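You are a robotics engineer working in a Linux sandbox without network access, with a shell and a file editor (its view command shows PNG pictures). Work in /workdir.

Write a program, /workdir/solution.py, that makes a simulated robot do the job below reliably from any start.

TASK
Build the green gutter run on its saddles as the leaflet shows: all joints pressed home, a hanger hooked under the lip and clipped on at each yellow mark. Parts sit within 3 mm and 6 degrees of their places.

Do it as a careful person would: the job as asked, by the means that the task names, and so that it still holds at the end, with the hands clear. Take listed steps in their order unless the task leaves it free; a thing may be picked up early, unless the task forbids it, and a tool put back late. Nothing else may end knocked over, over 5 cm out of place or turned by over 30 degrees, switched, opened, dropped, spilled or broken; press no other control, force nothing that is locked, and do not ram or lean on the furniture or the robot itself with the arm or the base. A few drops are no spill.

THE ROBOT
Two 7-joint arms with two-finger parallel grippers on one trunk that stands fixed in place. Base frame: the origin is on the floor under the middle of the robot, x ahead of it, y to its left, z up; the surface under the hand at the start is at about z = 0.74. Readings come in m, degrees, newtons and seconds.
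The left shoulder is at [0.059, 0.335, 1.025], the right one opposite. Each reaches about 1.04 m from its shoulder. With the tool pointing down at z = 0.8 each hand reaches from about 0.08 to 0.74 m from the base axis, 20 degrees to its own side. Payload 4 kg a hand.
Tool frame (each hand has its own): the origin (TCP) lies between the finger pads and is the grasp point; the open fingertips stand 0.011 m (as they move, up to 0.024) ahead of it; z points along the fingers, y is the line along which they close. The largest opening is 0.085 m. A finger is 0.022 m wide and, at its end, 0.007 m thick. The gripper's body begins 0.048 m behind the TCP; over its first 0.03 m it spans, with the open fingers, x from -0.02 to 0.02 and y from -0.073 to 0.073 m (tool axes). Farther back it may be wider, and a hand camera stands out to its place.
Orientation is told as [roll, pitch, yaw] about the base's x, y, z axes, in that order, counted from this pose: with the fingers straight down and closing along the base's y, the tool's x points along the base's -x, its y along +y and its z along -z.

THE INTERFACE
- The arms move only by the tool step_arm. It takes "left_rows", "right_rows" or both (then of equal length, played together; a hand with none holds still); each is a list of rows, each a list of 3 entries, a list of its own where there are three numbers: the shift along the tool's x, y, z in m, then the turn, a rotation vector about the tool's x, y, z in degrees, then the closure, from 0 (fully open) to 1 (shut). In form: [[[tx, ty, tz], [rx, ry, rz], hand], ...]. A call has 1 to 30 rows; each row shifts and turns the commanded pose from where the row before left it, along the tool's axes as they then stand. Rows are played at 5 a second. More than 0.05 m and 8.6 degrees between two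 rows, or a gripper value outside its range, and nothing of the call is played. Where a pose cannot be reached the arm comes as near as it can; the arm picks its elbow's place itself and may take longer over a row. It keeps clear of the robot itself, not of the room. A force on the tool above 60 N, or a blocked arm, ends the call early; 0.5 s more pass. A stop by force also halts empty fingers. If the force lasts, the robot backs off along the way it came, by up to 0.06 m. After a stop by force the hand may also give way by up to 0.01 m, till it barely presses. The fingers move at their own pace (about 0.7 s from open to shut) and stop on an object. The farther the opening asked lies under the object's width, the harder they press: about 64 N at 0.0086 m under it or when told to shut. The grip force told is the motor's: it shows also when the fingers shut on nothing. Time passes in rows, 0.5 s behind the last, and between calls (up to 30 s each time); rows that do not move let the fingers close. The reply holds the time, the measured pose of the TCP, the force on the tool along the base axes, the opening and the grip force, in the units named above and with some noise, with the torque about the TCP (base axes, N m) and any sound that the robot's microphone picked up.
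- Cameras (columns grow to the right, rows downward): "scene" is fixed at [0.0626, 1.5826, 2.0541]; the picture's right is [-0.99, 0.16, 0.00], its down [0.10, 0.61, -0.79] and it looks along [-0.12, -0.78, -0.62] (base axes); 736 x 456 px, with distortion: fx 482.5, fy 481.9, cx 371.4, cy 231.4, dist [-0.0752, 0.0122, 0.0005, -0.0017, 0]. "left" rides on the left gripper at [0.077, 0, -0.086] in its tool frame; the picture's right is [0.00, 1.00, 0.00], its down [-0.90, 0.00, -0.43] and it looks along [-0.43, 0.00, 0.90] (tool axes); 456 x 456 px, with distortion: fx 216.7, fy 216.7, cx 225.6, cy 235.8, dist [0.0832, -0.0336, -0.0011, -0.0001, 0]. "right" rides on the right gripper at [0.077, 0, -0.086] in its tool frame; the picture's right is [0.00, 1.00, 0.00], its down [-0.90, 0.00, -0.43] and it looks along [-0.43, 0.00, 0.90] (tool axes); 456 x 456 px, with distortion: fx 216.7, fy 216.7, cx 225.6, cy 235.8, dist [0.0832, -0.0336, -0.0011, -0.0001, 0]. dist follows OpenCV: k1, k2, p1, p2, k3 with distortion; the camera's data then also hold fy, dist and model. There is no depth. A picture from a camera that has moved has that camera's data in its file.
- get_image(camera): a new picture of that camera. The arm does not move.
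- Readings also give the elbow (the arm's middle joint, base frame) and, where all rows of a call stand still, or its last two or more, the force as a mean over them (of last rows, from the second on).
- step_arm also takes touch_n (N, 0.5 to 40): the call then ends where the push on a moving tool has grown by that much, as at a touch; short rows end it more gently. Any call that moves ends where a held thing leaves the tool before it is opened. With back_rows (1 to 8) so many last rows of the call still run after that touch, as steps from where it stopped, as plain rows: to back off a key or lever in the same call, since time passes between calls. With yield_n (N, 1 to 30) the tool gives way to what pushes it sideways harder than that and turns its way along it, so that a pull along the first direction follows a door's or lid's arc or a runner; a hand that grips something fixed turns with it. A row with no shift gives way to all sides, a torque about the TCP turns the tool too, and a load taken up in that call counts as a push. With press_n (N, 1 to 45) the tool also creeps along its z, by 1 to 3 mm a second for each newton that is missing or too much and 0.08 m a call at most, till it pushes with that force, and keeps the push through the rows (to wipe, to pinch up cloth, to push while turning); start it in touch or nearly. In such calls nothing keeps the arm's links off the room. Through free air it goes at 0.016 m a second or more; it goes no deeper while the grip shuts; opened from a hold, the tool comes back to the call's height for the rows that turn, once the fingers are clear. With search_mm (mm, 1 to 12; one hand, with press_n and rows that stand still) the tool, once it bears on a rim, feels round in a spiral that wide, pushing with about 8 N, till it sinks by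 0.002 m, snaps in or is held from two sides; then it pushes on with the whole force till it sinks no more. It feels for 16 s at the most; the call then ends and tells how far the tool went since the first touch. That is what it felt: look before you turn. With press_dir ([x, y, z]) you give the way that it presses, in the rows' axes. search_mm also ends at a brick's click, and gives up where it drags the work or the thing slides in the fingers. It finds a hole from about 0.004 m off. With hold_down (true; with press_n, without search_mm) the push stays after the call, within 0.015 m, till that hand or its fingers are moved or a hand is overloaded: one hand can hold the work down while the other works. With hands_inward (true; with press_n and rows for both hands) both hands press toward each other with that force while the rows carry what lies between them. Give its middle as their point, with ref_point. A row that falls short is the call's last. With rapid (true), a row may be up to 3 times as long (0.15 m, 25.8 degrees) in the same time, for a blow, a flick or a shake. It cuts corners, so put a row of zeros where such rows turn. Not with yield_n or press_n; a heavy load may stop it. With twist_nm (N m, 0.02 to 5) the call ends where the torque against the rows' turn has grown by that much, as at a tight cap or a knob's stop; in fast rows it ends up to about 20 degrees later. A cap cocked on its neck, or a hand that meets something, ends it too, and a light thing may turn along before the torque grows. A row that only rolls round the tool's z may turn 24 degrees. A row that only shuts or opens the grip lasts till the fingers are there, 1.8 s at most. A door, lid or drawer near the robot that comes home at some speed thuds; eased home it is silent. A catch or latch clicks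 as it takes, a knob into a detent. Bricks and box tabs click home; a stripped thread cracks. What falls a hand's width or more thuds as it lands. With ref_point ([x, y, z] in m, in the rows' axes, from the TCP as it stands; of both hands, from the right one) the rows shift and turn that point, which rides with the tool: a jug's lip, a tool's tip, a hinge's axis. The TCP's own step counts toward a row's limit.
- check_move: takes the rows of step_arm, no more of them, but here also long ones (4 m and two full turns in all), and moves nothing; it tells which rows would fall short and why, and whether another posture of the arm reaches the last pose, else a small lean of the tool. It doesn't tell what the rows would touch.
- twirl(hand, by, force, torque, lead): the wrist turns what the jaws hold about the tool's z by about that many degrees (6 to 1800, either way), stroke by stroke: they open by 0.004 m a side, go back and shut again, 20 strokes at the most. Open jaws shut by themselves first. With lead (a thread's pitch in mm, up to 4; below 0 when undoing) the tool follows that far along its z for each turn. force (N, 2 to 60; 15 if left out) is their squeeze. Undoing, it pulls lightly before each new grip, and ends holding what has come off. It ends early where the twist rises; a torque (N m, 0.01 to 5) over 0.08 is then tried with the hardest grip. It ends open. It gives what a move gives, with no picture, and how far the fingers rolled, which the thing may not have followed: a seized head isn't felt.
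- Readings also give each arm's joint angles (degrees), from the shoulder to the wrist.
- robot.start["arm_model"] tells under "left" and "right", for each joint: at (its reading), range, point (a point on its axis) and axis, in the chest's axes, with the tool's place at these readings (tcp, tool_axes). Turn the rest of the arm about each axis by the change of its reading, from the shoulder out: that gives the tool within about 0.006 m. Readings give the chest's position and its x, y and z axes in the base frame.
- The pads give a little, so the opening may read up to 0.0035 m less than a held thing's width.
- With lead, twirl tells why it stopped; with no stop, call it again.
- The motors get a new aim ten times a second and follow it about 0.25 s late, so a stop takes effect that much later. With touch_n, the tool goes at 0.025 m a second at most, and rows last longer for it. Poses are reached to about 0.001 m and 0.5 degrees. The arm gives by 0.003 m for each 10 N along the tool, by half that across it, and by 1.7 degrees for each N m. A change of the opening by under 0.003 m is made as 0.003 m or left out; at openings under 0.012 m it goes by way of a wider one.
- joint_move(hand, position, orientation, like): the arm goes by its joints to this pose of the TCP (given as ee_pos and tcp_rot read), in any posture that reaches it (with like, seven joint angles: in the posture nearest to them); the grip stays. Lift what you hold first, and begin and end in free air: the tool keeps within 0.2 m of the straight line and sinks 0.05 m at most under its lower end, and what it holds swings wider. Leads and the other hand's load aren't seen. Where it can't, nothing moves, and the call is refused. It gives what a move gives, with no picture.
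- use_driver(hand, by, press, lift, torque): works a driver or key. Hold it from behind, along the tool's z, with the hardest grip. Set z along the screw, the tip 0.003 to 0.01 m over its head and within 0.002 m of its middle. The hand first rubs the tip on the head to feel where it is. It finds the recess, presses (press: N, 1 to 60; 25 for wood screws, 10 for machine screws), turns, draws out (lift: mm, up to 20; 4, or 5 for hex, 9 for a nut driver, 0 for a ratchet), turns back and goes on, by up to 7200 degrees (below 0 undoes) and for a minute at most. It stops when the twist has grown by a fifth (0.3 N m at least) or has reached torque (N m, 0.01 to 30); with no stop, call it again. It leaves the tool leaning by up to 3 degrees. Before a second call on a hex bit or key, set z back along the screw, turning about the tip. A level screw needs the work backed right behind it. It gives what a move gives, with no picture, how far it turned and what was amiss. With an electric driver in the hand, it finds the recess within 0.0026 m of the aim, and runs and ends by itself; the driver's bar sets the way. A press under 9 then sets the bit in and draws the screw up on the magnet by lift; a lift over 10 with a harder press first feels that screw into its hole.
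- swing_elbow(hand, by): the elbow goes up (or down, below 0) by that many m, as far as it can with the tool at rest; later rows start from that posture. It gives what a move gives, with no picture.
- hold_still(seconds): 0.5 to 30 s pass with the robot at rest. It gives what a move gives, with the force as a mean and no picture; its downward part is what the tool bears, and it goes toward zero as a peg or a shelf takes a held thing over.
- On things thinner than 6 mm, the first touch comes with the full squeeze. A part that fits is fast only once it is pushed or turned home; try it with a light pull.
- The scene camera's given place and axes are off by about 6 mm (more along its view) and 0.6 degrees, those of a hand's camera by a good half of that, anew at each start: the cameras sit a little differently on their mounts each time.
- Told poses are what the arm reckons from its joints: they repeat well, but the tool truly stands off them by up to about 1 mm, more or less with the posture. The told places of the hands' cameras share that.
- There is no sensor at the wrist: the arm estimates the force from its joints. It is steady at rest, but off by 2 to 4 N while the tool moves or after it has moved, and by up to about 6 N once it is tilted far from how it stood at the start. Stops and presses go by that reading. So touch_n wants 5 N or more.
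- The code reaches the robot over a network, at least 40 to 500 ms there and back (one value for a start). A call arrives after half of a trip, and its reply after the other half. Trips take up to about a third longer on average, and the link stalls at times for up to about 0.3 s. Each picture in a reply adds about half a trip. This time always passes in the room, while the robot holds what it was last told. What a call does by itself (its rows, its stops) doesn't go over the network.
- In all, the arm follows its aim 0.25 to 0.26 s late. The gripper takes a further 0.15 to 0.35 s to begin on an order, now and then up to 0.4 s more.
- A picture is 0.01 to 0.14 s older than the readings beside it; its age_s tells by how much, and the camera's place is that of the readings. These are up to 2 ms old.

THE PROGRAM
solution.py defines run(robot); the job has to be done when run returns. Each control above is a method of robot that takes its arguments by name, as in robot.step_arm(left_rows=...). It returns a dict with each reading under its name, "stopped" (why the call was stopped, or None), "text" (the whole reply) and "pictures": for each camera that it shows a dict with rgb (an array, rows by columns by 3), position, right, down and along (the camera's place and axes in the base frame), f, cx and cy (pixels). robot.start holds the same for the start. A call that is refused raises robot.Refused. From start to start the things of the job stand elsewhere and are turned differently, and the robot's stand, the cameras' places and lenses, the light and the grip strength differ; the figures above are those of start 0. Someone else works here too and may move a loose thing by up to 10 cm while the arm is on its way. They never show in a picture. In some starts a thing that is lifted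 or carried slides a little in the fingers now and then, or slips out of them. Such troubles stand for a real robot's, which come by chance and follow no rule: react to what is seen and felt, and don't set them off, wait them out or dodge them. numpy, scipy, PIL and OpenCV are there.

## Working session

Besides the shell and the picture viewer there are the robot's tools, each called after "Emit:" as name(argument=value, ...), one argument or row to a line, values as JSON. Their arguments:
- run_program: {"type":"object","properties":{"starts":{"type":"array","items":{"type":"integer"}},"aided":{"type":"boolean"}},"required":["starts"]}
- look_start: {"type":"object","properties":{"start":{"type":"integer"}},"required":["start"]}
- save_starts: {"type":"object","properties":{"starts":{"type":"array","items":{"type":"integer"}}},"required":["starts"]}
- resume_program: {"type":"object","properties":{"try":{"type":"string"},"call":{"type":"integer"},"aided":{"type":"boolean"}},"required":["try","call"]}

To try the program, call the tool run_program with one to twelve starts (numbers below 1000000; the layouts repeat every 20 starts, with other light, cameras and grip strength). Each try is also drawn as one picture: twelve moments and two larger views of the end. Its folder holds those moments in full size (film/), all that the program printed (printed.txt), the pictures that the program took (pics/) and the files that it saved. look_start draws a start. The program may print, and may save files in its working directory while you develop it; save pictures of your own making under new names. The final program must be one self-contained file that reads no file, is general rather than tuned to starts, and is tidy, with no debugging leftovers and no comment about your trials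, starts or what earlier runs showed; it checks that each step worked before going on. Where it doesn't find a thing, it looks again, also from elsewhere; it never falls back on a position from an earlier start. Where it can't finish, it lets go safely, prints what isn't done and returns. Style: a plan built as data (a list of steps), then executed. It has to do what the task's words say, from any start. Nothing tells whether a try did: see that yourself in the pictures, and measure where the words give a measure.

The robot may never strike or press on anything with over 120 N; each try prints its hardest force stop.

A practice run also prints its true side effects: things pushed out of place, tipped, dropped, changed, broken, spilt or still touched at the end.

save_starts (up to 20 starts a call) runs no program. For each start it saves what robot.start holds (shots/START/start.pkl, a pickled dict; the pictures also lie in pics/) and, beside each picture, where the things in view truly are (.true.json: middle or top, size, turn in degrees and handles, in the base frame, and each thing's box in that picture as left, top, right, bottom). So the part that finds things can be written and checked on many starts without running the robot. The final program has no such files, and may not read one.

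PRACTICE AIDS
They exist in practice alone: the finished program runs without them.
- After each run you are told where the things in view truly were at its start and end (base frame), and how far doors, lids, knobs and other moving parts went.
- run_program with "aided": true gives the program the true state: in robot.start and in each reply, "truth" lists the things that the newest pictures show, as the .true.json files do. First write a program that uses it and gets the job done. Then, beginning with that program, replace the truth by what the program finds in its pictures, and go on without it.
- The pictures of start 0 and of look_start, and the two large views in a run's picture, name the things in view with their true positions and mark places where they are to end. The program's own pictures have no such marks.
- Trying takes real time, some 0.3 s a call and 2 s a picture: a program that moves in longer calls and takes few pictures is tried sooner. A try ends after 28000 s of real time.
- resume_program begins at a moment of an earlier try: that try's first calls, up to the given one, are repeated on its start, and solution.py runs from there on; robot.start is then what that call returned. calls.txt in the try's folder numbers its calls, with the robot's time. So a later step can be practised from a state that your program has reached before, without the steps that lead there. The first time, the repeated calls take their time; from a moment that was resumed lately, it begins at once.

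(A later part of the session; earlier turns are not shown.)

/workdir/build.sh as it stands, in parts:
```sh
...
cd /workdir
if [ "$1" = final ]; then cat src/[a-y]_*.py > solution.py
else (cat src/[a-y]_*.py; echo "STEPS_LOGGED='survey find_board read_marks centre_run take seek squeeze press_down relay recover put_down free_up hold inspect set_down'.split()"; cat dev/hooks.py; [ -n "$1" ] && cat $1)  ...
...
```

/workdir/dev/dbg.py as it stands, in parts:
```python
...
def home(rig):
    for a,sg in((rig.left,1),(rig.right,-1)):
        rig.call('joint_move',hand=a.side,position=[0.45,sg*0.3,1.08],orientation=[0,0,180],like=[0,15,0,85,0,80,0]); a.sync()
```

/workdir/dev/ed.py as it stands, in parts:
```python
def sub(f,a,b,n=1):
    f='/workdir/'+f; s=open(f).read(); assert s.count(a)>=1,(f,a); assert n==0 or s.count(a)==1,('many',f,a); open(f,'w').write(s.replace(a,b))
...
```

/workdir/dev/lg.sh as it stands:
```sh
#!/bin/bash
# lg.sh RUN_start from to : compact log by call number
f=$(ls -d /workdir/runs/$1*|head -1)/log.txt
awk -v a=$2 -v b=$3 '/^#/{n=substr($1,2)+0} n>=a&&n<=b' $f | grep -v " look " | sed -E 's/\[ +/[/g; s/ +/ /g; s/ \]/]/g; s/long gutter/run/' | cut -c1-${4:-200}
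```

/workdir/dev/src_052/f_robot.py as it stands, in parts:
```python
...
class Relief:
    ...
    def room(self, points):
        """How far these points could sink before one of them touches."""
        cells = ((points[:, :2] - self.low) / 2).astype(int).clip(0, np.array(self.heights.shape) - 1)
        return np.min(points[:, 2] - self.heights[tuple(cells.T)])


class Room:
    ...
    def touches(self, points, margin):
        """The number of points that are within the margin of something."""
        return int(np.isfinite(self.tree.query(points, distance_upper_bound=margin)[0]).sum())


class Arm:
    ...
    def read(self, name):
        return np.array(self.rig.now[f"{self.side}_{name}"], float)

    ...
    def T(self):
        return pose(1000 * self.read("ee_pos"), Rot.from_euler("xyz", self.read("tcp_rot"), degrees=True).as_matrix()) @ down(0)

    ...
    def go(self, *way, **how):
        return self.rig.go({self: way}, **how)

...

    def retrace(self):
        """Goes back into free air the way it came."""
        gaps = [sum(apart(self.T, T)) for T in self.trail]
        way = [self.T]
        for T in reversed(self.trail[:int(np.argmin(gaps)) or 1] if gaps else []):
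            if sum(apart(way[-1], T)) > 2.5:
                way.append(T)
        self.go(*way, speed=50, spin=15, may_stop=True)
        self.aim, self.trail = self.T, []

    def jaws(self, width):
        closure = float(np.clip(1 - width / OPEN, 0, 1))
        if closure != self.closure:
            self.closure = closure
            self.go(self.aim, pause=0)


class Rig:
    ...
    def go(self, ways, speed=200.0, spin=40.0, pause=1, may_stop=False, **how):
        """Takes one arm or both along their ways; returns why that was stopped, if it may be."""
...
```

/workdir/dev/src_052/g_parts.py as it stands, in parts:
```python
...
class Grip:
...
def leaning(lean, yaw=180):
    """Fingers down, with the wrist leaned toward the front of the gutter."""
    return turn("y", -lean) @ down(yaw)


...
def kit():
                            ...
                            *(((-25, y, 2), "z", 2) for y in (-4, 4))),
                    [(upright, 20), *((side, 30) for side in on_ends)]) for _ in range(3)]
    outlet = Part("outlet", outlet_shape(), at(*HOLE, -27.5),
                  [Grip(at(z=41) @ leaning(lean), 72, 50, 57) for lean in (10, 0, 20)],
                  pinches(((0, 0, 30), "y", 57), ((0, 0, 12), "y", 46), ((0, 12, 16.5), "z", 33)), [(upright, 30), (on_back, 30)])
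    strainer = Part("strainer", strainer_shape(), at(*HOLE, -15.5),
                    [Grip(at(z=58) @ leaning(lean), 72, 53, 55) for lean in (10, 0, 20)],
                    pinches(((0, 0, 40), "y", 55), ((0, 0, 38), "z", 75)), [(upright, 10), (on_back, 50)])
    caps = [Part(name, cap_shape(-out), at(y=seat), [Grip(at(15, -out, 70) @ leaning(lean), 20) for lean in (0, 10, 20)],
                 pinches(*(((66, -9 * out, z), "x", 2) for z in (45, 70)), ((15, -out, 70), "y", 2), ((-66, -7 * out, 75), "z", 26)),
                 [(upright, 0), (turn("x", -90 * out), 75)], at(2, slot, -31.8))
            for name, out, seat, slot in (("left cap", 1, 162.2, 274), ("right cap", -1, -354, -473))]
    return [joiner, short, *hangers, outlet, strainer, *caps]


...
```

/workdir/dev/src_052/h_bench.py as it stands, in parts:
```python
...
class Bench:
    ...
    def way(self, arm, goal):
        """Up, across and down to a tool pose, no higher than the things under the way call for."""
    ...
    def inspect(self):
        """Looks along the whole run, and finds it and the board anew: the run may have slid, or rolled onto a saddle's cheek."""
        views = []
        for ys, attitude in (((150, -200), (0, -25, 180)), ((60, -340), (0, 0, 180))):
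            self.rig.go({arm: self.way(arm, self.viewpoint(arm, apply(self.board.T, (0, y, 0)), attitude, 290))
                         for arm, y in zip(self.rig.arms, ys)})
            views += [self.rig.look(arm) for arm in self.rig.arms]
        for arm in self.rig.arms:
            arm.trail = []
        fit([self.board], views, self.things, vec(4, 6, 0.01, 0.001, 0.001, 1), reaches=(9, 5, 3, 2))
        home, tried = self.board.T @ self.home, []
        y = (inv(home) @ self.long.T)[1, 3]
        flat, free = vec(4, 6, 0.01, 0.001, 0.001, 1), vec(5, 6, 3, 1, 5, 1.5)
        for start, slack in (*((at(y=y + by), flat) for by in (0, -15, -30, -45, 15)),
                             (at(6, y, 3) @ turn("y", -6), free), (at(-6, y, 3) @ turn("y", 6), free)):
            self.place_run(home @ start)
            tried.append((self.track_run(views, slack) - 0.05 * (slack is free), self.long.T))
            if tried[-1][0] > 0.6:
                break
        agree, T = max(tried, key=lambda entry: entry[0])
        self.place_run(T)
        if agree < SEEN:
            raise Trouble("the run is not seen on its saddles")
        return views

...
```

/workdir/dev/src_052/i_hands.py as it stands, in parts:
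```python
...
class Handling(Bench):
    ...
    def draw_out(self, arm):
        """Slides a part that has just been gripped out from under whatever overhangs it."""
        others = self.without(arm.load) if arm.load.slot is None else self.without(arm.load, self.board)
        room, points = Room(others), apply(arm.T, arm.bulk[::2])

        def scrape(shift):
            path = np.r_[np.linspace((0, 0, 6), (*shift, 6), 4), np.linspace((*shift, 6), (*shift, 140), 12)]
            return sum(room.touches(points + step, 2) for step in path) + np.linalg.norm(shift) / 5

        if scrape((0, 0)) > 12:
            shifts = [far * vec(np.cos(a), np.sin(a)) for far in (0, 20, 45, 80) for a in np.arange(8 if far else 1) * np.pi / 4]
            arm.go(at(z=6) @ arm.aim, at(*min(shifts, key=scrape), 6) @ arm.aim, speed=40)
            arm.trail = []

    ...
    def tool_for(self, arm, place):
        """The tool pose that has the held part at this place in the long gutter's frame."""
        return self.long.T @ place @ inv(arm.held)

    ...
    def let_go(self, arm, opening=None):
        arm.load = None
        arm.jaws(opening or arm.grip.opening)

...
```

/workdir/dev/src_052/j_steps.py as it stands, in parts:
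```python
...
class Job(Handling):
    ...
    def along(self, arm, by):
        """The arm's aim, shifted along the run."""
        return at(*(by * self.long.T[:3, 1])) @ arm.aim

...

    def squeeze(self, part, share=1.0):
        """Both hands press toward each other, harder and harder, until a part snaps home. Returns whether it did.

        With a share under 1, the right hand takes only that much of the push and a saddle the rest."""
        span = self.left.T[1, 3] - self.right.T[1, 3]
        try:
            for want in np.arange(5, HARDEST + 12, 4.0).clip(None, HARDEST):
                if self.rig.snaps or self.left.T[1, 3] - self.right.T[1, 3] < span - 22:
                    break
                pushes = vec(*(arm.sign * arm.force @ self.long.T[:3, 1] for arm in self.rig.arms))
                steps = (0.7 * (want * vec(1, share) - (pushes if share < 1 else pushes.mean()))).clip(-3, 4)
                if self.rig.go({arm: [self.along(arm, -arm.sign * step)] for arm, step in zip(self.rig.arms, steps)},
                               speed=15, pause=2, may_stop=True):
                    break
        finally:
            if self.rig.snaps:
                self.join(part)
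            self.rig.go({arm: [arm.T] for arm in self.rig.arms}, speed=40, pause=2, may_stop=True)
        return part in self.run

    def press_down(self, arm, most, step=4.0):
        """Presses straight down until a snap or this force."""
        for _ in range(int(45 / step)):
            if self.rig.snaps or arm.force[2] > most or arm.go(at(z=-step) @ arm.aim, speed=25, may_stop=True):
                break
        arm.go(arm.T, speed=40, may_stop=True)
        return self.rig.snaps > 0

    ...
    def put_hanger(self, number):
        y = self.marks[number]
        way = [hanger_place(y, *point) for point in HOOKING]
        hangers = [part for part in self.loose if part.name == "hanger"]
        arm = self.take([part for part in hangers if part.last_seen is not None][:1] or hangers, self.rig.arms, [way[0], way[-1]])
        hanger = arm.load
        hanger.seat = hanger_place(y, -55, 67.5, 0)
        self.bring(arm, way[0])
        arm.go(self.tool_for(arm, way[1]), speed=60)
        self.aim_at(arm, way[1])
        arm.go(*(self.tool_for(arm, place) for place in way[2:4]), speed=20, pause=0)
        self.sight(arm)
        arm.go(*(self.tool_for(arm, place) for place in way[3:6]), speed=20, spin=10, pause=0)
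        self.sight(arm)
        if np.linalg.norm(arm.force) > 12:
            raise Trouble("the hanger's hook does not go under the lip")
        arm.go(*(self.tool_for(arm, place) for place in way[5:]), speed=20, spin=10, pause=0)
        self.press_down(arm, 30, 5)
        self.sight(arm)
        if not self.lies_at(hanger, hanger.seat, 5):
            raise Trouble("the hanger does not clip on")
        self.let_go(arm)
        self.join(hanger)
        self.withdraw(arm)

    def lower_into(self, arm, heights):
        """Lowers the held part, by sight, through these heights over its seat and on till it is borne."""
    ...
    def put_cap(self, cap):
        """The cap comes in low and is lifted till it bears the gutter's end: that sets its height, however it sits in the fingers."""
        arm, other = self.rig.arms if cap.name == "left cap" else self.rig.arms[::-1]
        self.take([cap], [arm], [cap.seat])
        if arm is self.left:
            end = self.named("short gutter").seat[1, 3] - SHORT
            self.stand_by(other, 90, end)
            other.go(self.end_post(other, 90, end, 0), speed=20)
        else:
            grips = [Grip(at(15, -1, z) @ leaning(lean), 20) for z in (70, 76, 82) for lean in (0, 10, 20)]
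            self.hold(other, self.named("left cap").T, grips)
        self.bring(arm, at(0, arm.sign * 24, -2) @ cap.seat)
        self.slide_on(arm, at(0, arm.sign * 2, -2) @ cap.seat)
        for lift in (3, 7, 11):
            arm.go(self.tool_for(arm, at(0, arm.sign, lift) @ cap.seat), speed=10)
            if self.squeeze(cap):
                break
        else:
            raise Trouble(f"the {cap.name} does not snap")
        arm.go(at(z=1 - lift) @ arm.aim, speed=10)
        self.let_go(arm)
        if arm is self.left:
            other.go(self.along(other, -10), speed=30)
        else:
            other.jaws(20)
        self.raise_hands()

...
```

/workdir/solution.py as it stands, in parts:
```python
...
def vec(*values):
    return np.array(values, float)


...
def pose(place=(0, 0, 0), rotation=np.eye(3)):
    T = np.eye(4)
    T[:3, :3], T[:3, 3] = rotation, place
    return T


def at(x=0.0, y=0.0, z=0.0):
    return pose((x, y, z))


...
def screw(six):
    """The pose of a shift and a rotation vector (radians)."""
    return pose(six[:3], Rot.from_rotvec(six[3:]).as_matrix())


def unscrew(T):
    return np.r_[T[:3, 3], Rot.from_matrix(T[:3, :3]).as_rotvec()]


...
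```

```bash
cd /workdir; cat > /tmp/e.py <<'E'
exec(open('/workdir/dev/ed.py').read())
sub('src/g_parts.py',"[Grip(at(15, -out, 70) @ leaning(lean), 20) for lean in (0, 10, 20)]","[Grip(at(15, -out, 77) @ leaning(lean), 20) for lean in (10, 0)]")
sub('src/j_steps.py',"for z in (70, 76, 82) for lean in (0, 10, 20)]","for z in (78, 84) for lean in (0, 10)]")
sub('src/j_steps.py','''        self.let_go(arm)
        if arm is self.left:
            other.go(self.along(other, -10), speed=30)
        else:
            other.jaws(20)''','''        self.let_go(arm, 15)
        if arm is self.left:
            other.go(self.along(other, -10), speed=30)
        else:
            other.jaws(15)''')
sub('src/j_steps.py','''    def squeeze(self, part, share=1.0):
        """Both hands press toward each other, harder and harder, until a part snaps home. Returns whether it did.

        With a share under 1, the right hand takes only that much of the push and a saddle the rest."""
        span = self.left.T[1, 3] - self.right.T[1, 3]
''','''    def squeeze(self, part, share=1.0, square=()):
        """Both hands press toward each other, harder and harder, until a part snaps home. Returns whether it did.

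        With a share under 1, the right hand takes only that much of the push and a saddle the rest.
        The hands that are to stay square work against the tilt that the push gives them."""
        span, attitudes = self.left.T[1, 3] - self.right.T[1, 3], {arm: arm.aim[:3, :3] for arm in square}
''')
sub('src/j_steps.py','''                if self.rig.go({arm: [self.along(arm, -arm.sign * step)] for arm, step in zip(self.rig.arms, steps)},
                               speed=15, pause=2, may_stop=True):
                    break''','''                goals = {arm: self.along(arm, -arm.sign * step) for arm, step in zip(self.rig.arms, steps)}
                for arm, attitude in attitudes.items():
                    goals[arm] = goals[arm] @ screw(0.7 * unscrew(pose(rotation=arm.T[:3, :3].T @ attitude)))
                if self.rig.go({arm: [T] for arm, T in goals.items()}, speed=15, pause=2, may_stop=True):
                    break''')
sub('src/j_steps.py',"            if self.squeeze(cap):","            if self.squeeze(cap, square=[arm]):")
# y servo
sub('src/f_robot.py','''    def retrace(self):''','''    def creep(self, T, **how):
        """Goes on to a pose and makes up for how far the hand has strayed along y."""
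        self.aim = at(y=np.clip(self.T[1, 3] - self.aim[1, 3], -1, 1)) @ self.aim
        return self.go(T, **how)

    def retrace(self):''')
sub('src/j_steps.py',"arm.go(at(z=-step) @ arm.aim, speed=25, may_stop=True)","arm.creep(at(z=-step) @ arm.aim, speed=25, may_stop=True)")
sub('src/j_steps.py',"""        arm.go(*(self.tool_for(arm, place) for place in way[5:]), speed=20, spin=10, pause=0)
""","""        for place in way[5:]:
            arm.creep(self.tool_for(arm, place), speed=20, spin=10)
""")
sub('src/i_hands.py','''            return sum(room.touches(points + step, 2) for step in path) + np.linalg.norm(shift) / 5

        if scrape((0, 0)) > 12:
            shifts = [far * vec(np.cos(a), np.sin(a)) for far in (0, 20, 45, 80) for a in np.arange(8 if far else 1) * np.pi / 4]
''','''            return sum(room.touches(points + step, 5) for step in path) + np.linalg.norm(shift) / 5

        if scrape((0, 0)) > 2:
            shifts = [far * vec(np.cos(a), np.sin(a)) for far in (0, 8, 20, 45, 80) for a in np.arange(8 if far else 1) * np.pi / 4]
''')
sub('src/i_hands.py',"np.linspace((0, 0, 6), (*shift, 6), 4), np.linspace((*shift, 6), (*shift, 140), 12)]","np.linspace((0, 0, 7), (*shift, 7), 4), np.linspace((*shift, 7), (*shift, 140), 20)]")
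sub('src/i_hands.py',"arm.go(at(z=6) @ arm.aim, at(*min(shifts, key=scrape), 6) @ arm.aim, speed=40)","arm.go(at(z=7) @ arm.aim, at(*min(shifts, key=scrape), 7) @ arm.aim, speed=40)")
sub('src/h_bench.py',"if tried[-1][0] > 0.6:","if tried[-1][0] > 0.5:")
E
python3 /tmp/e.py; sed -i 's/if \[ "$1" = final \]; then cat src\/\[a-y\]_\*.py > solution.py/if [ "$1" = final ]; then cat src\/[a-y]_*.py | grep -v "# DEV" > solution.py/' build.sh; ./build.sh; nproc; free -g | head -2
```

```text
2
               total        used        free      shared  buff/cache   available
Mem:               3           0           3           0           0           3
```

Emit:
run_program(
  starts=[3,4,5,6],
  aided=true,
)

```text
start 3: the program ran to its end; ended at 1022 s after 573 calls; force stops 0; side effects: none; picture: runs/053_start3/film.png
truly, at the start (base frame, m): long green gutter middle [0.62, 0.05, 0.833], turned -90.0 degrees; hidden hanger middle [0.457, 0.04, 0.773], turned -90.0 degrees; hidden hanger middle [0.457, -0.035, 0.773], turned -90.0 degrees; hidden hanger middle [0.457, -0.11, 0.773], turned -90.0 degrees; wire leaf strainer middle [0.598, 0.399, 0.789], turned 30.0 degrees; green slip joiner middle [0.457, -0.206, 0.799], turned 0.0 degrees; short green gutter middle [0.457, -0.38, 0.797], turned 0.0 degrees; green left-hand end cap middle [0.622, 0.318, 0.8], turned -180.0 degrees; green right-hand end cap middle [0.622, -0.415, 0.8], turned 0.0 degrees; drop outlet middle [0.506, 0.128, 0.768], turned 105.0 degrees; gutter kit board middle [0.55, -0.05, 0.768], turned -90.0 degrees
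truly, at the end (base frame, m): long green gutter middle [0.622, 0.049, 0.833], turned -90.0 degrees; hidden hanger middle [0.625, 0.164, 0.871], turned -90.0 degrees; hidden hanger middle [0.624, -0.216, 0.87], turned -90.0 degrees; hidden hanger middle [0.624, -0.025, 0.871], turned -90.0 degrees; wire leaf strainer middle [0.643, 0.071, 0.81], turned 24.0 degrees; green slip joiner middle [0.622, -0.112, 0.831], turned 0.0 degrees; short green gutter middle [0.621, -0.208, 0.833], turned 0.0 degrees; green left-hand end cap middle [0.622, 0.205, 0.831], turned 180.0 degrees; green right-hand end cap middle [0.621, -0.298, 0.831], turned 0.0 degrees; drop outlet middle [0.643, 0.069, 0.777], turned 106.0 degrees; clip middle [0.688, 0.164, 0.872], turned to -3.9 degrees (shut -6.0, open 25.0); clip middle [0.688, -0.216, 0.871], turned to -2.0 degrees (shut -6.0, open 25.0); clip middle [0.688, -0.025, 0.872], turned to -3.9 degrees (shut -6.0, open 25.0); gutter kit board middle [0.551, -0.05, 0.768], turned -90.0 degrees; gutter leaflet middle [0.894, 0.165, 0.873], turned -97.0 degrees; orange crew t-shirt middle [0.883, -0.352, 0.784], its own corners (two of the hem, then the upper outer ends) [[0.977, -0.344, 0.743], [0.873, -0.371, 0.742], [0.964, -0.223, 0.752], [0.952, -0.412, 0.741]], the middle of its top edge [0.773, -0.32, 0.744], 12% lying open
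truly, parts that move: clip turns from -6 (shut) to 25 (open) degrees: -6 at the start, -6 to -6 on the way, -6 at the end; clip turns from -6 (shut) to 25 (open) degrees: -6 at the start, -6 to -6 on the way, -6 at the end; clip turns from -6 (shut) to 25 (open) degrees: -6 at the start, -6 to -6 on the way, -6 at the end; clip turns from -6 (shut) to 25 (open) degrees: -6 at the start, -6 to 2.6 on the way, -2 at the end; clip turns from -6 (shut) to 25 (open) degrees: -6 at the start, -6 to -6 on the way, -6 at the end; clip turns from -6 (shut) to 25 (open) degrees: -6 at the start, -6 to -6 on the way, -6 at the end; clip turns from -6 (shut) to 25 (open) degrees: -6 at the start, -6 to -6 on the way, -6 at the end; clip turns from -6 (shut) to 25 (open) degrees: -6 at the start, -6 to -6 on the way, -6 at the end
press the joiner onto the long gutter: the joiner does not snap
press the joiner onto the long gutter: the joiner has slipped out of the hand
set the run in its place on the saddles: the run does not come to lie in its place

start 4: the program ran to its end; ended at 689 s after 395 calls; force stops 0; side effects: none; picture: runs/053_start4/film.png
truly, at the start (base frame, m): long green gutter middle [0.621, 0.1, 0.833], turned -90.0 degrees; hidden hanger middle [0.457, 0.09, 0.773], turned -90.0 degrees; hidden hanger middle [0.457, 0.015, 0.773], turned -90.0 degrees; hidden hanger middle [0.457, -0.06, 0.773], turned -90.0 degrees; wire leaf strainer middle [0.628, 0.438, 0.789], turned 115.0 degrees; green slip joiner middle [0.457, -0.156, 0.799], turned 0.0 degrees; short green gutter middle [0.457, -0.33, 0.797], turned 0.0 degrees; green left-hand end cap middle [0.622, 0.367, 0.8], turned -180.0 degrees; green right-hand end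 cap middle [0.622, -0.365, 0.8], turned 0.0 degrees; drop outlet middle [0.481, 0.173, 0.768], turned 11.0 degrees; gutter kit board middle [0.55, 0.0, 0.768], turned -90.0 degrees
truly, at the end (base frame, m): long green gutter middle [0.623, 0.099, 0.833], turned -90.0 degrees; hidden hanger middle [0.626, -0.166, 0.87], turned -90.0 degrees; hidden hanger middle [0.626, 0.025, 0.871], turned -90.0 degrees; hidden hanger middle [0.626, 0.214, 0.871], turned -90.0 degrees; wire leaf strainer middle [0.644, 0.12, 0.81], turned 154.0 degrees; green slip joiner middle [0.623, -0.062, 0.831], turned 0.0 degrees; short green gutter middle [0.623, -0.158, 0.833], turned 0.0 degrees; green left-hand end cap middle [0.623, 0.254, 0.831], turned -180.0 degrees; green right-hand end cap middle [0.623, -0.249, 0.831], turned 0.0 degrees; drop outlet middle [0.645, 0.119, 0.777], turned 9.0 degrees; clip middle [0.69, 0.214, 0.872], turned to -3.9 degrees (shut -6.0, open 25.0); clip middle [0.69, -0.166, 0.871], turned to -1.8 degrees (shut -6.0, open 25.0); clip middle [0.69, 0.025, 0.872], turned to -3.9 degrees (shut -6.0, open 25.0); gutter kit board middle [0.55, 0.0, 0.768], turned -90.0 degrees; orange crew t-shirt middle [0.883, -0.303, 0.784], its own corners (two of the hem, then the upper outer ends) [[0.977, -0.295, 0.743], [0.873, -0.322, 0.742], [0.964, -0.174, 0.752], [0.952, -0.362, 0.741]], the middle of its top edge [0.773, -0.271, 0.744], 12% lying open; gutter leaflet middle [0.949, 0.145, 0.873], turned -107.0 degrees
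truly, parts that move: clip turns from -6 (shut) to 25 (open) degrees: -6 at the start, -6 to -1.7 on the way, -1.8 at the end; clip turns from -6 (shut) to 25 (open) degrees: -6 at the start, -6 to -6 on the way, -6 at the end; clip turns from -6 (shut) to 25 (open) degrees: -6 at the start, -6 to -6 on the way, -6 at the end; clip turns from -6 (shut) to 25 (open) degrees: -6 at the start, -6 to -6 on the way, -6 at the end; clip turns from -6 (shut) to 25 (open) degrees: -6 at the start, -6 to -6 on the way, -6 at the end; clip turns from -6 (shut) to 25 (open) degrees: -6 at the start, -6 to -6 on the way, -6 at the end; clip turns from -6 (shut) to 25 (open) degrees: -6 at the start, -6 to -6 on the way, -6 at the end; clip turns from -6 (shut) to 25 (open) degrees: -6 at the start, -6 to -6 on the way, -6 at the end
set the run in its place on the saddles: the left hand does not reach its place
set the run in its place on the saddles: the left hand does not reach its place
set the run in its place on the saddles: the left hand does not reach its place
set the run in its place on the saddles: the left hand does not reach its place
set the run in its place on the saddles: the left hand does not reach its place
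not done: set the run in its place on the saddles

start 5: the program ran to its end; ended at 1057 s after 619 calls; force stops 0; side effects: none; picture: runs/053_start5/film.png
truly, at the start (base frame, m): long green gutter middle [0.621, 0.15, 0.833], turned -90.0 degrees; hidden hanger middle [0.475, 0.124, 0.773], turned -95.0 degrees; hidden hanger middle [0.457, 0.065, 0.773], turned -90.0 degrees; hidden hanger middle [0.457, -0.01, 0.773], turned -90.0 degrees; wire leaf strainer middle [0.48, 0.457, 0.789], turned 102.0 degrees; green slip joiner middle [0.457, -0.106, 0.799], turned 0.0 degrees; short green gutter middle [0.457, -0.28, 0.797], turned 0.0 degrees; green left-hand end cap middle [0.622, 0.417, 0.8], turned -180.0 degrees; green right-hand end cap middle [0.622, -0.315, 0.8], turned 0.0 degrees; drop outlet middle [0.461, 0.305, 0.768], turned -46.0 degrees; gutter kit board middle [0.55, 0.05, 0.768], turned -90.0 degrees
truly, at the end (base frame, m): long green gutter middle [0.618, 0.149, 0.833], turned -90.0 degrees; hidden hanger middle [0.622, 0.263, 0.871], turned -90.0 degrees; hidden hanger middle [0.619, -0.117, 0.87], turned -90.0 degrees; hidden hanger middle [0.62, 0.073, 0.871], turned -90.0 degrees; wire leaf strainer middle [0.64, 0.168, 0.81], turned 107.0 degrees; green slip joiner middle [0.617, -0.013, 0.831], turned 0.0 degrees; short green gutter middle [0.616, -0.109, 0.833], turned 0.0 degrees; green left-hand end cap middle [0.619, 0.304, 0.831], turned 180.0 degrees; green right-hand end cap middle [0.615, -0.199, 0.831], turned 0.0 degrees; drop outlet middle [0.64, 0.168, 0.777], turned -41.0 degrees; clip middle [0.683, -0.118, 0.871], turned to -1.8 degrees (shut -6.0, open 25.0); clip middle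 [0.684, 0.073, 0.872], turned to -3.9 degrees (shut -6.0, open 25.0); gutter kit board middle [0.547, 0.05, 0.768], turned -90.0 degrees; orange crew t-shirt middle [0.883, -0.253, 0.784], its own corners (two of the hem, then the upper outer ends) [[0.977, -0.245, 0.743], [0.873, -0.272, 0.742], [0.964, -0.124, 0.752], [0.952, -0.312, 0.741]], the middle of its top edge [0.773, -0.221, 0.744], 12% lying open; gutter leaflet middle [0.978, 0.19, 0.873], turned -97.0 degrees
truly, parts that move: clip turns from -6 (shut) to 25 (open) degrees: -6 at the start, -6 to -6 on the way, -6 at the end; clip turns from -6 (shut) to 25 (open) degrees: -6 at the start, -6 to -6 on the way, -6 at the end; clip turns from -6 (shut) to 25 (open) degrees: -6 at the start, -6 to -6 on the way, -6 at the end; clip turns from -6 (shut) to 25 (open) degrees: -6 at the start, -6 to 2.3 on the way, -3.9 at the end; clip turns from -6 (shut) to 25 (open) degrees: -6 at the start, -6 to -6 on the way, -6 at the end; clip turns from -6 (shut) to 25 (open) degrees: -6 at the start, -6 to -6 on the way, -6 at the end; clip turns from -6 (shut) to 25 (open) degrees: -6 at the start, -6 to -6 on the way, -6 at the end; clip turns from -6 (shut) to 25 (open) degrees: -6 at the start, -6 to -6 on the way, -6 at the end
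press the joiner onto the long gutter: the joiner does not snap
press the short gutter into the joiner: the short gutter catches on the way in
press the short gutter into the joiner: the right hand does not reach its place
press on the right cap: the right cap does not snap
press on the right cap: the right hand does not reach its place
press on the right cap: the right hand does not reach its place

start 6: the program ran to its end; ended at 721 s after 438 calls; force stops 0; side effects: none; picture: runs/053_start6/film.png
truly, at the start (base frame, m): long green gutter middle [0.57, 0.1, 0.833], turned -90.0 degrees; hidden hanger middle [0.423, 0.09, 0.773], turned -131.0 degrees; hidden hanger middle [0.407, 0.015, 0.773], turned -90.0 degrees; hidden hanger middle [0.407, -0.06, 0.773], turned -90.0 degrees; wire leaf strainer middle [0.334, 0.194, 0.789], turned 83.0 degrees; green slip joiner middle [0.407, -0.156, 0.799], turned 0.0 degrees; short green gutter middle [0.407, -0.33, 0.797], turned 0.0 degrees; green left-hand end cap middle [0.572, 0.368, 0.8], turned -180.0 degrees; green right-hand end cap middle [0.572, -0.365, 0.8], turned 0.0 degrees; drop outlet middle [0.466, 0.181, 0.768], turned 90.0 degrees; clip middle [0.471, 0.048, 0.774], turned to -6.0 degrees (shut -6.0, open 25.0); gutter kit board middle [0.5, 0.0, 0.768], turned -90.0 degrees
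truly, at the end (base frame, m): long green gutter middle [0.572, 0.101, 0.833], turned -90.0 degrees; hidden hanger middle [0.575, 0.216, 0.871], turned -90.0 degrees; hidden hanger middle [0.574, 0.027, 0.871], turned -90.0 degrees; hidden hanger middle [0.574, -0.163, 0.87], turned -90.0 degrees; wire leaf strainer middle [0.592, 0.123, 0.81], turned 85.0 degrees; green slip joiner middle [0.571, -0.06, 0.831], turned 0.0 degrees; short green gutter middle [0.571, -0.156, 0.833], turned 0.0 degrees; green left-hand end cap middle [0.572, 0.257, 0.831], turned 180.0 degrees; green right-hand end cap middle [0.571, -0.246, 0.831], turned 0.0 degrees; drop outlet middle [0.593, 0.121, 0.777], turned 85.0 degrees; clip middle [0.638, 0.216, 0.872], turned to -3.9 degrees (shut -6.0, open 25.0); clip middle [0.638, -0.163, 0.872], turned to -2.0 degrees (shut -6.0, open 25.0); clip middle [0.638, 0.027, 0.872], turned to -3.9 degrees (shut -6.0, open 25.0); gutter kit board middle [0.5, 0.0, 0.768], turned -90.0 degrees; gutter leaflet middle [0.834, 0.169, 0.873], turned -80.0 degrees; orange crew t-shirt middle [0.833, -0.302, 0.784], its own corners (two of the hem, then the upper outer ends) [[0.927, -0.294, 0.743], [0.823, -0.321, 0.742], [0.914, -0.173, 0.752], [0.902, -0.362, 0.741]], the middle of its top edge [0.723, -0.27, 0.744], 12% lying open
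truly, parts that move: clip turns from -6 (shut) to 25 (open) degrees: -6 at the start, -6 to 2.6 on the way, -2 at the end; clip turns from -6 (shut) to 25 (open) degrees: -6 at the start, -6 to -6 on the way, -6 at the end; clip turns from -6 (shut) to 25 (open) degrees: -6 at the start, -6 to -6 on the way, -6 at the end; clip turns from -6 (shut) to 25 (open) degrees: -6 at the start, -6 to -6 on the way, -6 at the end; clip turns from -6 (shut) to 25 (open) degrees: -6 at the start, -6 to -6 on the way, -6 at the end; clip turns from -6 (shut) to 25 (open) degrees: -6 at the start, -6 to -6 on the way, -6 at the end; clip turns from -6 (shut) to 25 (open) degrees: -6 at the start, -6 to -6 on the way, -6 at the end; clip turns from -6 (shut) to 25 (open) degrees: -2.2 at the start, -2.2 to -2.2 on the way, -2.2 at the end
press the short gutter into the joiner: the short gutter has slipped out of the hand
hook and clip on hanger 3: the hanger has slipped out of the hand
```

```bash
cd /workdir; grep -n -E "^(===|!!!)" runs/053_start3/log.txt | cut -c1-150; dev/lg.sh 053_start3 23 75 210
```

```text
1:=== find the board and the parts (state 0)
41:=== press the joiner onto the long gutter (state 23)
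96:!!! put_joiner Trouble the joiner does not snap
121:=== press the joiner onto the long gutter (state 83)
149:!!! put_joiner Trouble the joiner has slipped out of the hand
166:=== press the joiner onto the long gutter (state 114)
215:=== press the short gutter into the joiner (state 152)
262:=== find the yellow marks (state 190)
268:=== hook and clip on hanger 1 (state 192)
315:=== hook and clip on hanger 2 (state 224)
363:=== hook and clip on hanger 3 (state 257)
410:=== press the outlet into its hole (state 289)
461:=== set the strainer into the outlet (state 325)
503:=== press on the left cap (state 352)
540:=== press on the right cap (state 382)
579:=== set the run in its place on the saddles (state 413)
725:!!! centre_run Trouble the run does not come to lie in its place
740:=== set the run in its place on the saddles (state 538)
 fit 0.77 n3426 run [1.2 0.2 43.7] [0. 0. 0.1] moved[-2.5 -0.7 0.] err[1.2 0.2 -1.3] y-90.0 t0
 fit 0.76 n2119 board [-70. -99.8 -20.5] [0. 0. 0.1] moved[-0.1 0.3 0.] 
 fit 0.78 n1299 run [1.4 -0.1 43.7] [0. 0. 0.1] moved[0.2 -0.3 0.] err[1.4 -0.1 -1.3] y-90.0 t0
 fit 0.54 n276 left cap [2.3 267. 10.8] [-1.9 -0.2 -0.] moved[0.2 -0.6 0.7] err[0.3 -1. -1.2] y-180.0 t92
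 fit 0.71 n255 right cap [2.8 -466.5 9.9] [-3. -0.1 0.1] moved[-0.4 -1.1 -0.2] err[0.8 -1.5 -2.1] y0.0 t90
 best 0.48 n895 [0.48, 0.2, 0.21, 0.48, 0.2, 0.48, 0.48, 0.2] joiner [-162.1 -256. 10.6] [-0. -0.3 -0.1] err[-58.1 10. -0.4] y0.0 t90
 best 0.85 n817 [0.85] short gutter [-161.3 -430.1 8.3] [0. 0.8 -0.] err[1.7 -0.1 -0.7] y0.0 t90
 best 0.75 n1106 [0.75] hanger [-161.9 -159.9 -16.9] [-0. 0. -0.1] err[1.1 0.1 -1.9] y-90.0 t1
 best 0.75 n1089 [0.75] hanger [-162.2 -84.9 -16.4] [-0.1 0. 0.] err[0.8 0.1 -1.4] y-90.0 t1
 best 0.75 n1123 [0.75] hanger [-162.4 -9.8 -16.6] [0.1 -0.1 -0.] err[0.6 0.2 -1.6] y-90.0 t1
 best 0.86 n591 [0.86] outlet [-114.1 78.2 -20.4] [0.1 0.1 -28.1] err[-0.1 0.2 -0.4] y105.0 t0
 best 0.41 n432 [0.41] strainer [-21.7 349.3 0.7] [0.1 0. -83.3] err[0.3 0.3 -0.3] y30.0 t0
marks [-75.2 115.] level 750.9872660286292 [array([-1.9, 1.1, 1.7, -0. , 0. , -0.]), array([2.4, 0.7, -1.1, 0. , 0. , -0.])]
=== press the joiner onto the run (state 23)
--- put_joiner ['joiner'] real 98
--- take [] real 98
#24 [86] R[-229.4 -268.7 104.8][-0.1 -0.3 269.6] F[-1 1 0] w85.3 d1.6 
 fit 0.03 n157 joiner [-162.2 -256.5 10.6] [-0. -0.3 -0.5] moved[-0.1 -0.4 -0.] err[-58.2 9.5 -0.4] y0.0 t90
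--- seek ['joiner'] real 117
#26 [89] R[-161.4 -341.3 158.6][15. 0.2 270.2] F[1 0 0] w85.3 d0.8 
#28 [94] R[-230.1 -256.2 165.6][0.1 -10.3 180.] F[-1 0 1] w85.3 d0.5 
#30 [98] R[-162. -170.7 158.4][-15.1 0.3 90.1] F[-1 -1 -1] w85.3 d0.3 
 fit 0.32 n172 run [0.5 -0.4 43.7] [0. 0. 0.1] moved[-0.9 -0.3 -0.] err[0.5 -0.4 -1.3] y-90.0 t0
 best 0.67 n458 [0.46, 0.67] joiner [-103.8 -266.5 8.7] [0.2 0.1 -0.5] err[0.2 -0.5 -2.3] y0.0 t90
#32 [107] R[-169.2 -279.1 102.3][0.3 -0. 269.6] F[0 0 0] w85.3 d1.2 
 fit 0.70 n155 joiner [-102.9 -267.4 8.7] [0.1 0.1 -0.4] moved[0.8 -0.9 0.] err[1.1 -1.4 -2.3] y0.0 t90
#34 [109] R[-169.1 -279.1 102.7][0.3 -0. 269.6] F[0 0 0] w18.4 d0.4 
#35 [110] R[-167.8 -281.5 101.2][0.3 -0. 269.5] F[-2 0 -1] w18.4 d1.2 
#36 [112] R[-167.9 -279.7 100.1][-0.2 0.1 269.5] F[0 2 0] w18.4 d1.2 
#37 [114] R[-168.8 -279.8 58.2][-0.2 0.2 269.6] F[-1 0 -3] w18.4 d1.0 
#38 [116] R[-168.9 -280. 58.7][-0.2 -0.1 269.6] F[-2 1 0] w1.9 d0.9 
#39 [118] R[-173.8 -274.9 65.4][-0.1 0. 269.5] F[1 0 -1] w1.9 d0.2 
#41 [121] L[7.2 188.3 118.8][-0.1 -0.3 89.8] F[1 1 1] w85.3 d0.4 
 fit 0.78 n137 run [0.3 0.6 43.7] [0. 0. -0.] moved[-0.2 1. 0.] err[0.3 0.6 -1.3] y-90.0 t0
#43 [124] L[6.6 189.4 24.][0. 0.2 89.8] F[0 1 -1] w85.3 d1.1 
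#44 [126] L[7. 189.1 -6.][0. 0.2 89.8] F[0 0 0] w85.3 d0.7 
#45 [130] R[-65.4 -211. 90.3][-0.4 0.1 270.] F[-1 1 1] w1.9 d0.9 
 follow 0.96 [1. 0. 0.] joiner [-0.1 -198.2 39.2] [-0.1 0.1 -0.] err[0.9 0.8 4.2] y0.0 t90
 fit 0.62 n65 run [1.7 -0.4 43.7] [0. 0. 0.] moved[1.4 -1. 0.] err[1.7 -0.4 -1.3] y-90.0 t0
#47 [132] R[-65. -212. 92.3][-0.4 0.1 270.] F[-2 -1 -2] w1.9 d0.9 
#48 [133] R[-63.7 -212.2 92.1][-0.4 0.1 270.] F[0 1 -1] w1.9 d0.5 
#49 [134] L[8.2 178.9 -6.4][0. 0.2 89.8] F[1 2 -1] w85.3 d0.9 
#50 [138] R[-63.6 -174.1 91.4][-0.4 0.1 270.] F[2 -1 1] w1.9 d0.9 
#51 [140] L[8. 136.7 -5.9][-0.1 0.2 89.8] F[2 3 0] w85.3 d1.1 R[-63.2 -215.6 92.2][-0.4 0.1 270.] F[-1 1 2] w1.9 d1.2 
--- squeeze ['joiner', 0.53] real 174
#52 [142] L[7.9 135.8 -6.][-0.1 0.2 89.8] F[1 3 1] w85.3 d1.0 R[-63.7 -213.7 92.1][-0.4 0.1 270.] F[0 0 1] w1.9 d0.5 
#53 [143] L[8.7 133.6 -5.8][-0.1 0.2 89.7] F[2 5 1] w85.3 d2.0 R[-63.6 -212.1 91.8][-0.6 0.1 269.9] F[0 -4 2] w1.9 d2.0 
#54 [145] L[9.4 133.1 -5.8][-0.3 0.2 89.7] F[2 9 1] w85.3 d5.5 R[-63.5 -212.3 91.7][-0.8 0.2 269.8] F[-1 -7 2] w1.9 d4.2 
#55 [146] L[9.8 132.3 -5.7][-0.3 0.2 89.6] F[2 12 1] w85.3 d8.7 R[-63.1 -213.2 91.7][-0.9 0.2 269.7] F[-2 -9 2] w1.9 d6.6 
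#56 [148] L[10.7 131.4 -5.7][-0.4 0.2 89.5] F[1 16 1] w85.3 d11.9 R[-63. -213.9 91.5][-1.1 0.2 269.7] F[-3 -12 3] w1.9 d8.8 
#57 [149] L[10.9 130.4 -5.7][-0.5 0.2 89.4] F[1 20 2] w85.3 d14.9 R[-63.1 -214.6 91.6][-0.8 0.2 269.7] F[-2 -14 2] w1.9 d10.3 
#58 [151] L[10.9 130.1 -5.7][-0.6 0.2 89.5] F[0 25 2] w85.3 d18.6 R[-62.9 -214.9 91.3][-0.9 0.2 269.7] F[-3 -17 3] w1.9 d11.3 
#59 [152] L[11. 129. -6.][-0.7 0.2 89.5] F[-1 29 3] w85.3 d21.4 R[-62.7 -215.7 91.4][-1. 0.2 269.7] F[-4 -18 3] w1.9 d12.6 
#60 [154] L[11. 128.9 -6.][-0.8 0.2 89.5] F[-1 33 4] w85.3 d25.3 R[-62.7 -215.7 91.3][-1.1 0.2 269.7] F[-3 -20 2] w1.9 d13.5 
#61 [155] L[11. 128.8 -6.1][-0.9 0.2 89.5] F[-3 38 4] w85.3 d29.2 R[-62.6 -215.7 91.3][-1.2 0.3 269.7] F[-4 -21 3] w1.9 d14.9 
#62 [157] L[11. 128.7 -6.1][-1. 0.2 89.5] F[-4 44 5] w85.3 d33.1 R[-62.5 -215.7 91.3][-1.4 0.2 269.6] F[-3 -24 3] w1.9 d16.8 
#63 [159] L[11.1 128.7 -6.1][-1. 0.2 89.5] F[-6 47 6] w85.3 d37.0 R[-62.4 -215.7 91.3][-1.6 0.3 269.6] F[-4 -27 4] w1.9 d18.3 
#64 [160] L[11.3 128.8 -6.][-0.7 0.1 89.5] F[-7 48 7] w85.3 d39.4 R[-62.4 -215.8 91.2][-1.6 0.3 269.6] F[-4 -27 4] w1.9 d18.2 
#65 [162] L[11.4 128.4 -5.2][-1.3 -0.1 89.3] F[1 3 0] w85.3 d40.6 R[-62.8 -215.8 91.3][-1.7 0.4 269.7] F[-3 -2 0] w1.9 d18.0 stopped in row 3 (left hand): the arm was blocked (hand on something outside); the co
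#66 [163] L[11.4 129. -6.1][-0.4 0. 89.6] F[1 2 -2] w85.3 d1.1 R[-62.3 -215.9 90.9][-1.7 0.3 269.7] F[-2 -1 -1] w1.9 d0.6 
!!! put_joiner Trouble the joiner does not snap
--- recover [] real 219
#67 [170] L[8.5 188.1 109.9][0.6 0.2 90.] F[1 0 -1] w85.3 d1.6 
#68 [171] L[8.4 187.2 119.4][0.7 0.3 90.] F[1 1 -1] w85.3 d2.2 
#69 [176] R[-64.7 -211.5 89.4][-0.3 0.1 269.8] F[0 1 2] w1.9 d1.2 
#70 [177] L[8.3 187.4 137.7][0.7 0.3 90.] F[2 0 0] w85.3 d0.4 R[-64.8 -211.5 138.7][-0.2 0.1 269.8] F[0 1 1] w1.9 d0.7 
--- put_down ['right'] real 242
--- set_down ['right'] real 242
#71 [181] R[-229.7 -267.4 83.8][-0.3 -0.1 270.3] F[1 -1 0] w1.9 d1.2 
#72 [182] R[-229.2 -267.7 85.][-0.3 -0.1 270.3] F[0 -1 0] w1.9 d0.4 
#73 [184] R[-230.9 -266.6 65.5][-0.7 -0.3 269.8] F[-2 -1 3] w1.9 d6.7 stopped in row 2 (right hand): the force on the tool changed by as much as was asked; the 
#74 [185] R[-230.8 -266.6 65.5][-0.7 -0.3 269.8] F[-2 -1 2] w1.9 d0.1 
#75 [186] R[-230.8 -266.6 65.5][-0.7 -0.3 269.8] F[-2 -1 1] w18.1 d0.1 
```

```bash
cd /workdir; dev/lg.sh 053_start3 76 118 200; echo; dev/lg.sh 053_start3 413 470 220 | grep -v -E "w85|w18"
```

```text
#76 [188] R[-231.4 -265.8 155.9][-0.7 -0.4 269.8] F[1 -1 1] w18.1 d0.5 
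#77 [190] R[-231.4 -265.8 155.7][-0.7 -0.3 269.8] F[1 -1 1] w85.3 d0.4 
--- centre_run [8] real 257
--- inspect [] real 257
#78 [195] L[-115.9 151.1 167.2][-0.1 -24.9 180.] F[2 1 0] w85.3 d0.9 R[-114.2 -199.5 167.7][0.1 -24.9 180.1] F[-1 -2 -2] w85.3 d0.8 
#81 [198] L[-33.2 60.1 200.6][0.1 -0.1 179.9] F[1 2 0] w85.3 d0.7 R[-32.6 -340.8 199.7][0.5 0.1 180.] F[0 1 1] w85.3 d1.4 
 fit 0.78 n991 board [-69.4 -100.2 -20.5] [0. 0. 0.] moved[0.5 -0.4 0.] 
 fit 0.93 n955 run [3.6 -0.3 43.7] [0. 0. -0.] moved[1.5 0.1 0.] err[0.6 -0.3 -1.3] y-90.0 t0
=== press the joiner onto the run (state 83)
--- put_joiner ['joiner'] real 266
--- take [] real 266
--- seek ['joiner'] real 266
#84 [204] R[-164.7 -340.2 157.8][15.2 0. 270.1] F[0 -1 2] w85.3 d0.9 
#86 [208] R[-232.6 -254. 165.4][0.1 -10.2 180.] F[0 -1 1] w85.3 d0.7 
#88 [212] L[-190.8 350.5 248.9][0.1 -0.1 180.] F[0 0 0] w85.3 d0.9 
#89 [216] R[-165.2 -169.1 158.5][-15. 0. 90.] F[0 0 1] w85.3 d0.3 
 fit 0.35 n162 run [3.2 -0.5 43.7] [0. 0. -0.] moved[-0.4 -0.2 -0.] err[0.2 -0.5 -1.3] y-90.0 t0
 best 0.55 n518 [0.55, 0.41, 0.42, 0.55] joiner [-164.4 -254.2 9.3] [0.2 -0.2 -0.3] err[0.6 -0.2 -1.7] y0.0 t90
#91 [226] R[-230.7 -267.8 103.5][-0. -0.1 269.5] F[0 -1 1] w85.3 d0.5 
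 fit 0.70 n159 joiner [-163.9 -255.1 9.2] [0.1 -0.1 -0.1] moved[0.6 -0.9 -0.1] err[1.1 -1.1 -1.8] y0.0 t90
#93 [228] R[-230.6 -267.8 103.9][-0. -0.2 269.5] F[0 -1 1] w18.1 d0.4 
#94 [229] R[-229.6 -269. 101.3][-0. -0.2 270.] F[0 0 1] w18.1 d0.7 
#95 [230] R[-229.3 -268. 100.4][-0. -0.2 270.] F[-2 -2 1] w18.1 d0.8 
#96 [233] R[-229.4 -268.3 58.2][0.5 0. 270.1] F[1 0 0] w18.1 d0.5 
#97 [234] R[-229.4 -268.4 58.6][0.5 -0.2 270.] F[0 -1 0] w1.9 d0.3 
#99 [240] L[11.2 187.7 118.3][0.1 0.1 90.1] F[2 0 0] w85.3 d1.1 
 fit 0.78 n137 run [3.1 -0.1 43.7] [0. 0. -0.2] moved[-0.1 0.4 0.] err[0.1 -0.1 -1.3] y-90.0 t0
#101 [242] L[10.4 188.7 24.3][0.1 0.1 89.6] F[2 1 1] w85.3 d0.6 
#102 [245] L[10.3 188.3 -5.6][0. 0.1 89.6] F[1 1 0] w85.3 d0.8 
#103 [246] R[-228.9 -268.7 148.][0.6 -0.2 270.] F[0 0 1] w0.0 d183.8 stopped in row 4 (right hand): the held thing left the tool; the commanded pose is now the 
!!! put_joiner Trouble the joiner has slipped out of the hand
--- recover [] real 318
#104 [250] L[9.8 187.9 120.8][0. 0.1 89.6] F[-1 -1 -2] w85.3 d2.2 
#105 [252] R[-229. -268.4 148.][0.5 0. 270.] F[0 -1 0] w18.1 d0.3 
#106 [253] R[-228.9 -268.4 148.][0.5 0. 270.] F[0 -1 0] w18.1 d0.1 
#107 [254] L[10.3 188. 138.][0. 0.1 89.6] F[-1 -1 0] w85.3 d0.5 R[-228.9 -268.4 148.][0.5 0. 270.] F[0 -1 0] w18.1 d0.0 
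#108 [256] R[-229. -268.4 148.][0.5 0. 270.] F[0 -1 0] w85.3 d0.1 
--- centre_run [8] real 326
--- inspect [] real 326
#109 [260] L[-114.2 149.9 166.3][0.1 -25.1 180.2] F[1 -1 -1] w85.3 d0.9 R[-114.7 -200.4 168.1][0. -24.7 180.1] F[0 0 0] w85.3 d1.2 
#112 [263] L[-32.7 59.6 199.7][-0. -0.1 180.] F[0 -1 -1] w85.3 d0.6 R[-32.5 -340.6 200.1][0.1 0. 180.] F[-1 -1 0] w85.3 d0.7 
 fit 0.77 n991 board [-69.4 -100.1 -20.5] [0. 0. 0.1] moved[0.1 0.1 0.] 
 fit 0.93 n961 run [3.4 -0.5 43.7] [0. 0. -0.1] moved[1.3 -0.3 0.] err[0.4 -0.5 -1.3] y-90.0 t0
=== press the joiner onto the run (state 114)
--- put_joiner ['joiner'] real 334
--- take [] real 334
--- seek ['joiner'] real 334
#115 [269] R[-164. -340.8 158.9][14.9 0. 270.1] F[0 0 2] w85.3 d0.8 
#117 [274] R[-231.8 -255.9 165.3][-0.2 -10.1 180.2] F[0 0 1] w85.3 d0.7 

#413 [755] L[16.3 155.6 138.][0.2 0.9 180.4] F[0 -1 0] w14.9 d0.2 R[20. -358.7 138.2][-0.2 -9.9 180.] F[0 1 -4] w14.9 d0.6 
=== set the run in its place on the saddles (state 413)
--- centre_run [] real 1027
--- inspect [] real 1027
#414 [758] L[-114.4 150.4 166.3][-0.2 -25.1 180.2] F[-2 -2 -1] w14.9 d0.8 R[-114.8 -199.9 166.6][-0.1 -24.7 180.3] F[0 0 -2] w14.9 d0.8 
#417 [762] L[-32.3 60. 199.9][0. -0.3 180.2] F[1 -2 0] w14.9 d0.3 R[-32.2 -339.2 200.][0.1 0.1 180.] F[-1 0 -1] w14.9 d0.7 
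 fit 0.99 n854 board [-68.8 -100.3 -20.5] [0. 0. 0.] moved[0.6 -0.1 -0.] 
 fit 0.61 n1063 run [4.3 -6.9 43.7] [0. 0. 0.1] moved[1.6 -1.5 -0.] err[0.3 -0.9 -1.3] y-90.0 t0
--- hold ['left'] real 1036
 fit 0.17 n176 run [5.6 -7.2 43.7] [0. 0. -0.] moved[1.3 -0.3 0.] err[1.6 -1.2 -1.3] y-90.0 t0
#427 [778] L[66.2 63.8 69.6][-0.2 0.1 270.1] F[0 -2 1] w2.4 d0.9 
--- hold ['right'] real 1049
 fit 0.43 n206 run [4.6 -6.4 43.7] [0. 0. 0.1] moved[0.3 0.5 -0.] err[1.6 -0.4 -1.3] y-90.0 t0
#431 [786] R[66.3 -316.2 113.9][-0.1 -0. 270.2] F[1 0 -1] w17.5 d0.3 
#432 [787] R[67.4 -316.3 116.9][-0.1 -0. 270.3] F[0 1 0] w17.5 d0.4 
#433 [790] R[67. -316. 68.4][-0.1 -0. 270.2] F[2 2 0] w17.5 d0.7 
#434 [792] R[66.6 -316. 68.4][-0.1 -0. 270.1] F[0 1 1] w2.4 d0.8 
#435 [794] L[63.7 68.7 69.6][-0.2 0.1 270.1] F[1 -1 -1] w2.4 d1.1 R[64.8 -311.2 68.4][-0.1 -0. 270.2] F[1 -2 -1] w2.4 d1.0 
#436 [795] L[65.6 69.6 69.6][-0.2 0.1 269.9] F[2 0 -1] w2.4 d1.2 R[64.3 -310.1 68.4][-0.1 0. 269.8] F[2 -2 -3] w2.4 d0.2 
#437 [796] L[65.9 69.8 69.8][-0.2 0.1 269.9] F[0 1 0] w2.4 d0.4 R[64.2 -310.2 68.4][-0.1 0. 269.7] F[2 -2 -3] w2.4 d0.1 
--- inspect [] real 1097
 fit 0.98 n908 board [-68.8 -100.3 -20.5] [0. 0. 0.1] moved[-0. -0. 0.] 
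 fit 0.65 n1066 run [3.8 -0.7 43.7] [0. 0. -0.1] moved[1.2 0. 0.] err[0.8 -0.7 -1.3] y-90.0 t0
--- hold ['left'] real 1105
 fit 0.19 n176 run [4.7 -0.8 43.7] [0. 0. -0.3] moved[0.9 -0.2 -0.] err[1.7 -0.8 -1.3] y-90.0 t0
#456 [828] L[65.3 69.8 68.9][0.1 0.1 269.7] F[1 0 0] w2.4 d0.8 
--- hold ['right'] real 1116
 fit 0.43 n207 run [3.8 -0.2 43.7] [0. 0. -0.1] moved[0. 0.5 -0.] err[1.8 -0.2 -1.3] y-90.0 t0
#463 [841] R[64.9 -309.8 68.7][-0.2 -0. 270.] F[0 -1 -2] w2.4 d0.6 
#464 [842] L[64.5 69.6 69.][0.1 0.1 269.9] F[2 2 0] w2.4 d0.6 R[64.9 -309.9 68.7][-0.2 -0. 270.1] F[0 0 0] w2.4 d0.2 
#465 [844] L[63.7 69.5 69.1][0.1 0. 270.] F[3 2 0] w2.4 d0.3 R[64.8 -310. 68.7][-0.2 -0. 270.2] F[0 0 0] w2.4 d0.1 
#466 [845] L[63.7 69.5 69.1][0.1 0. 270.] F[3 2 -1] w2.4 d0.0 R[64.8 -310.1 68.7][-0.2 -0. 270.2] F[0 0 0] w2.4 d0.1 
```

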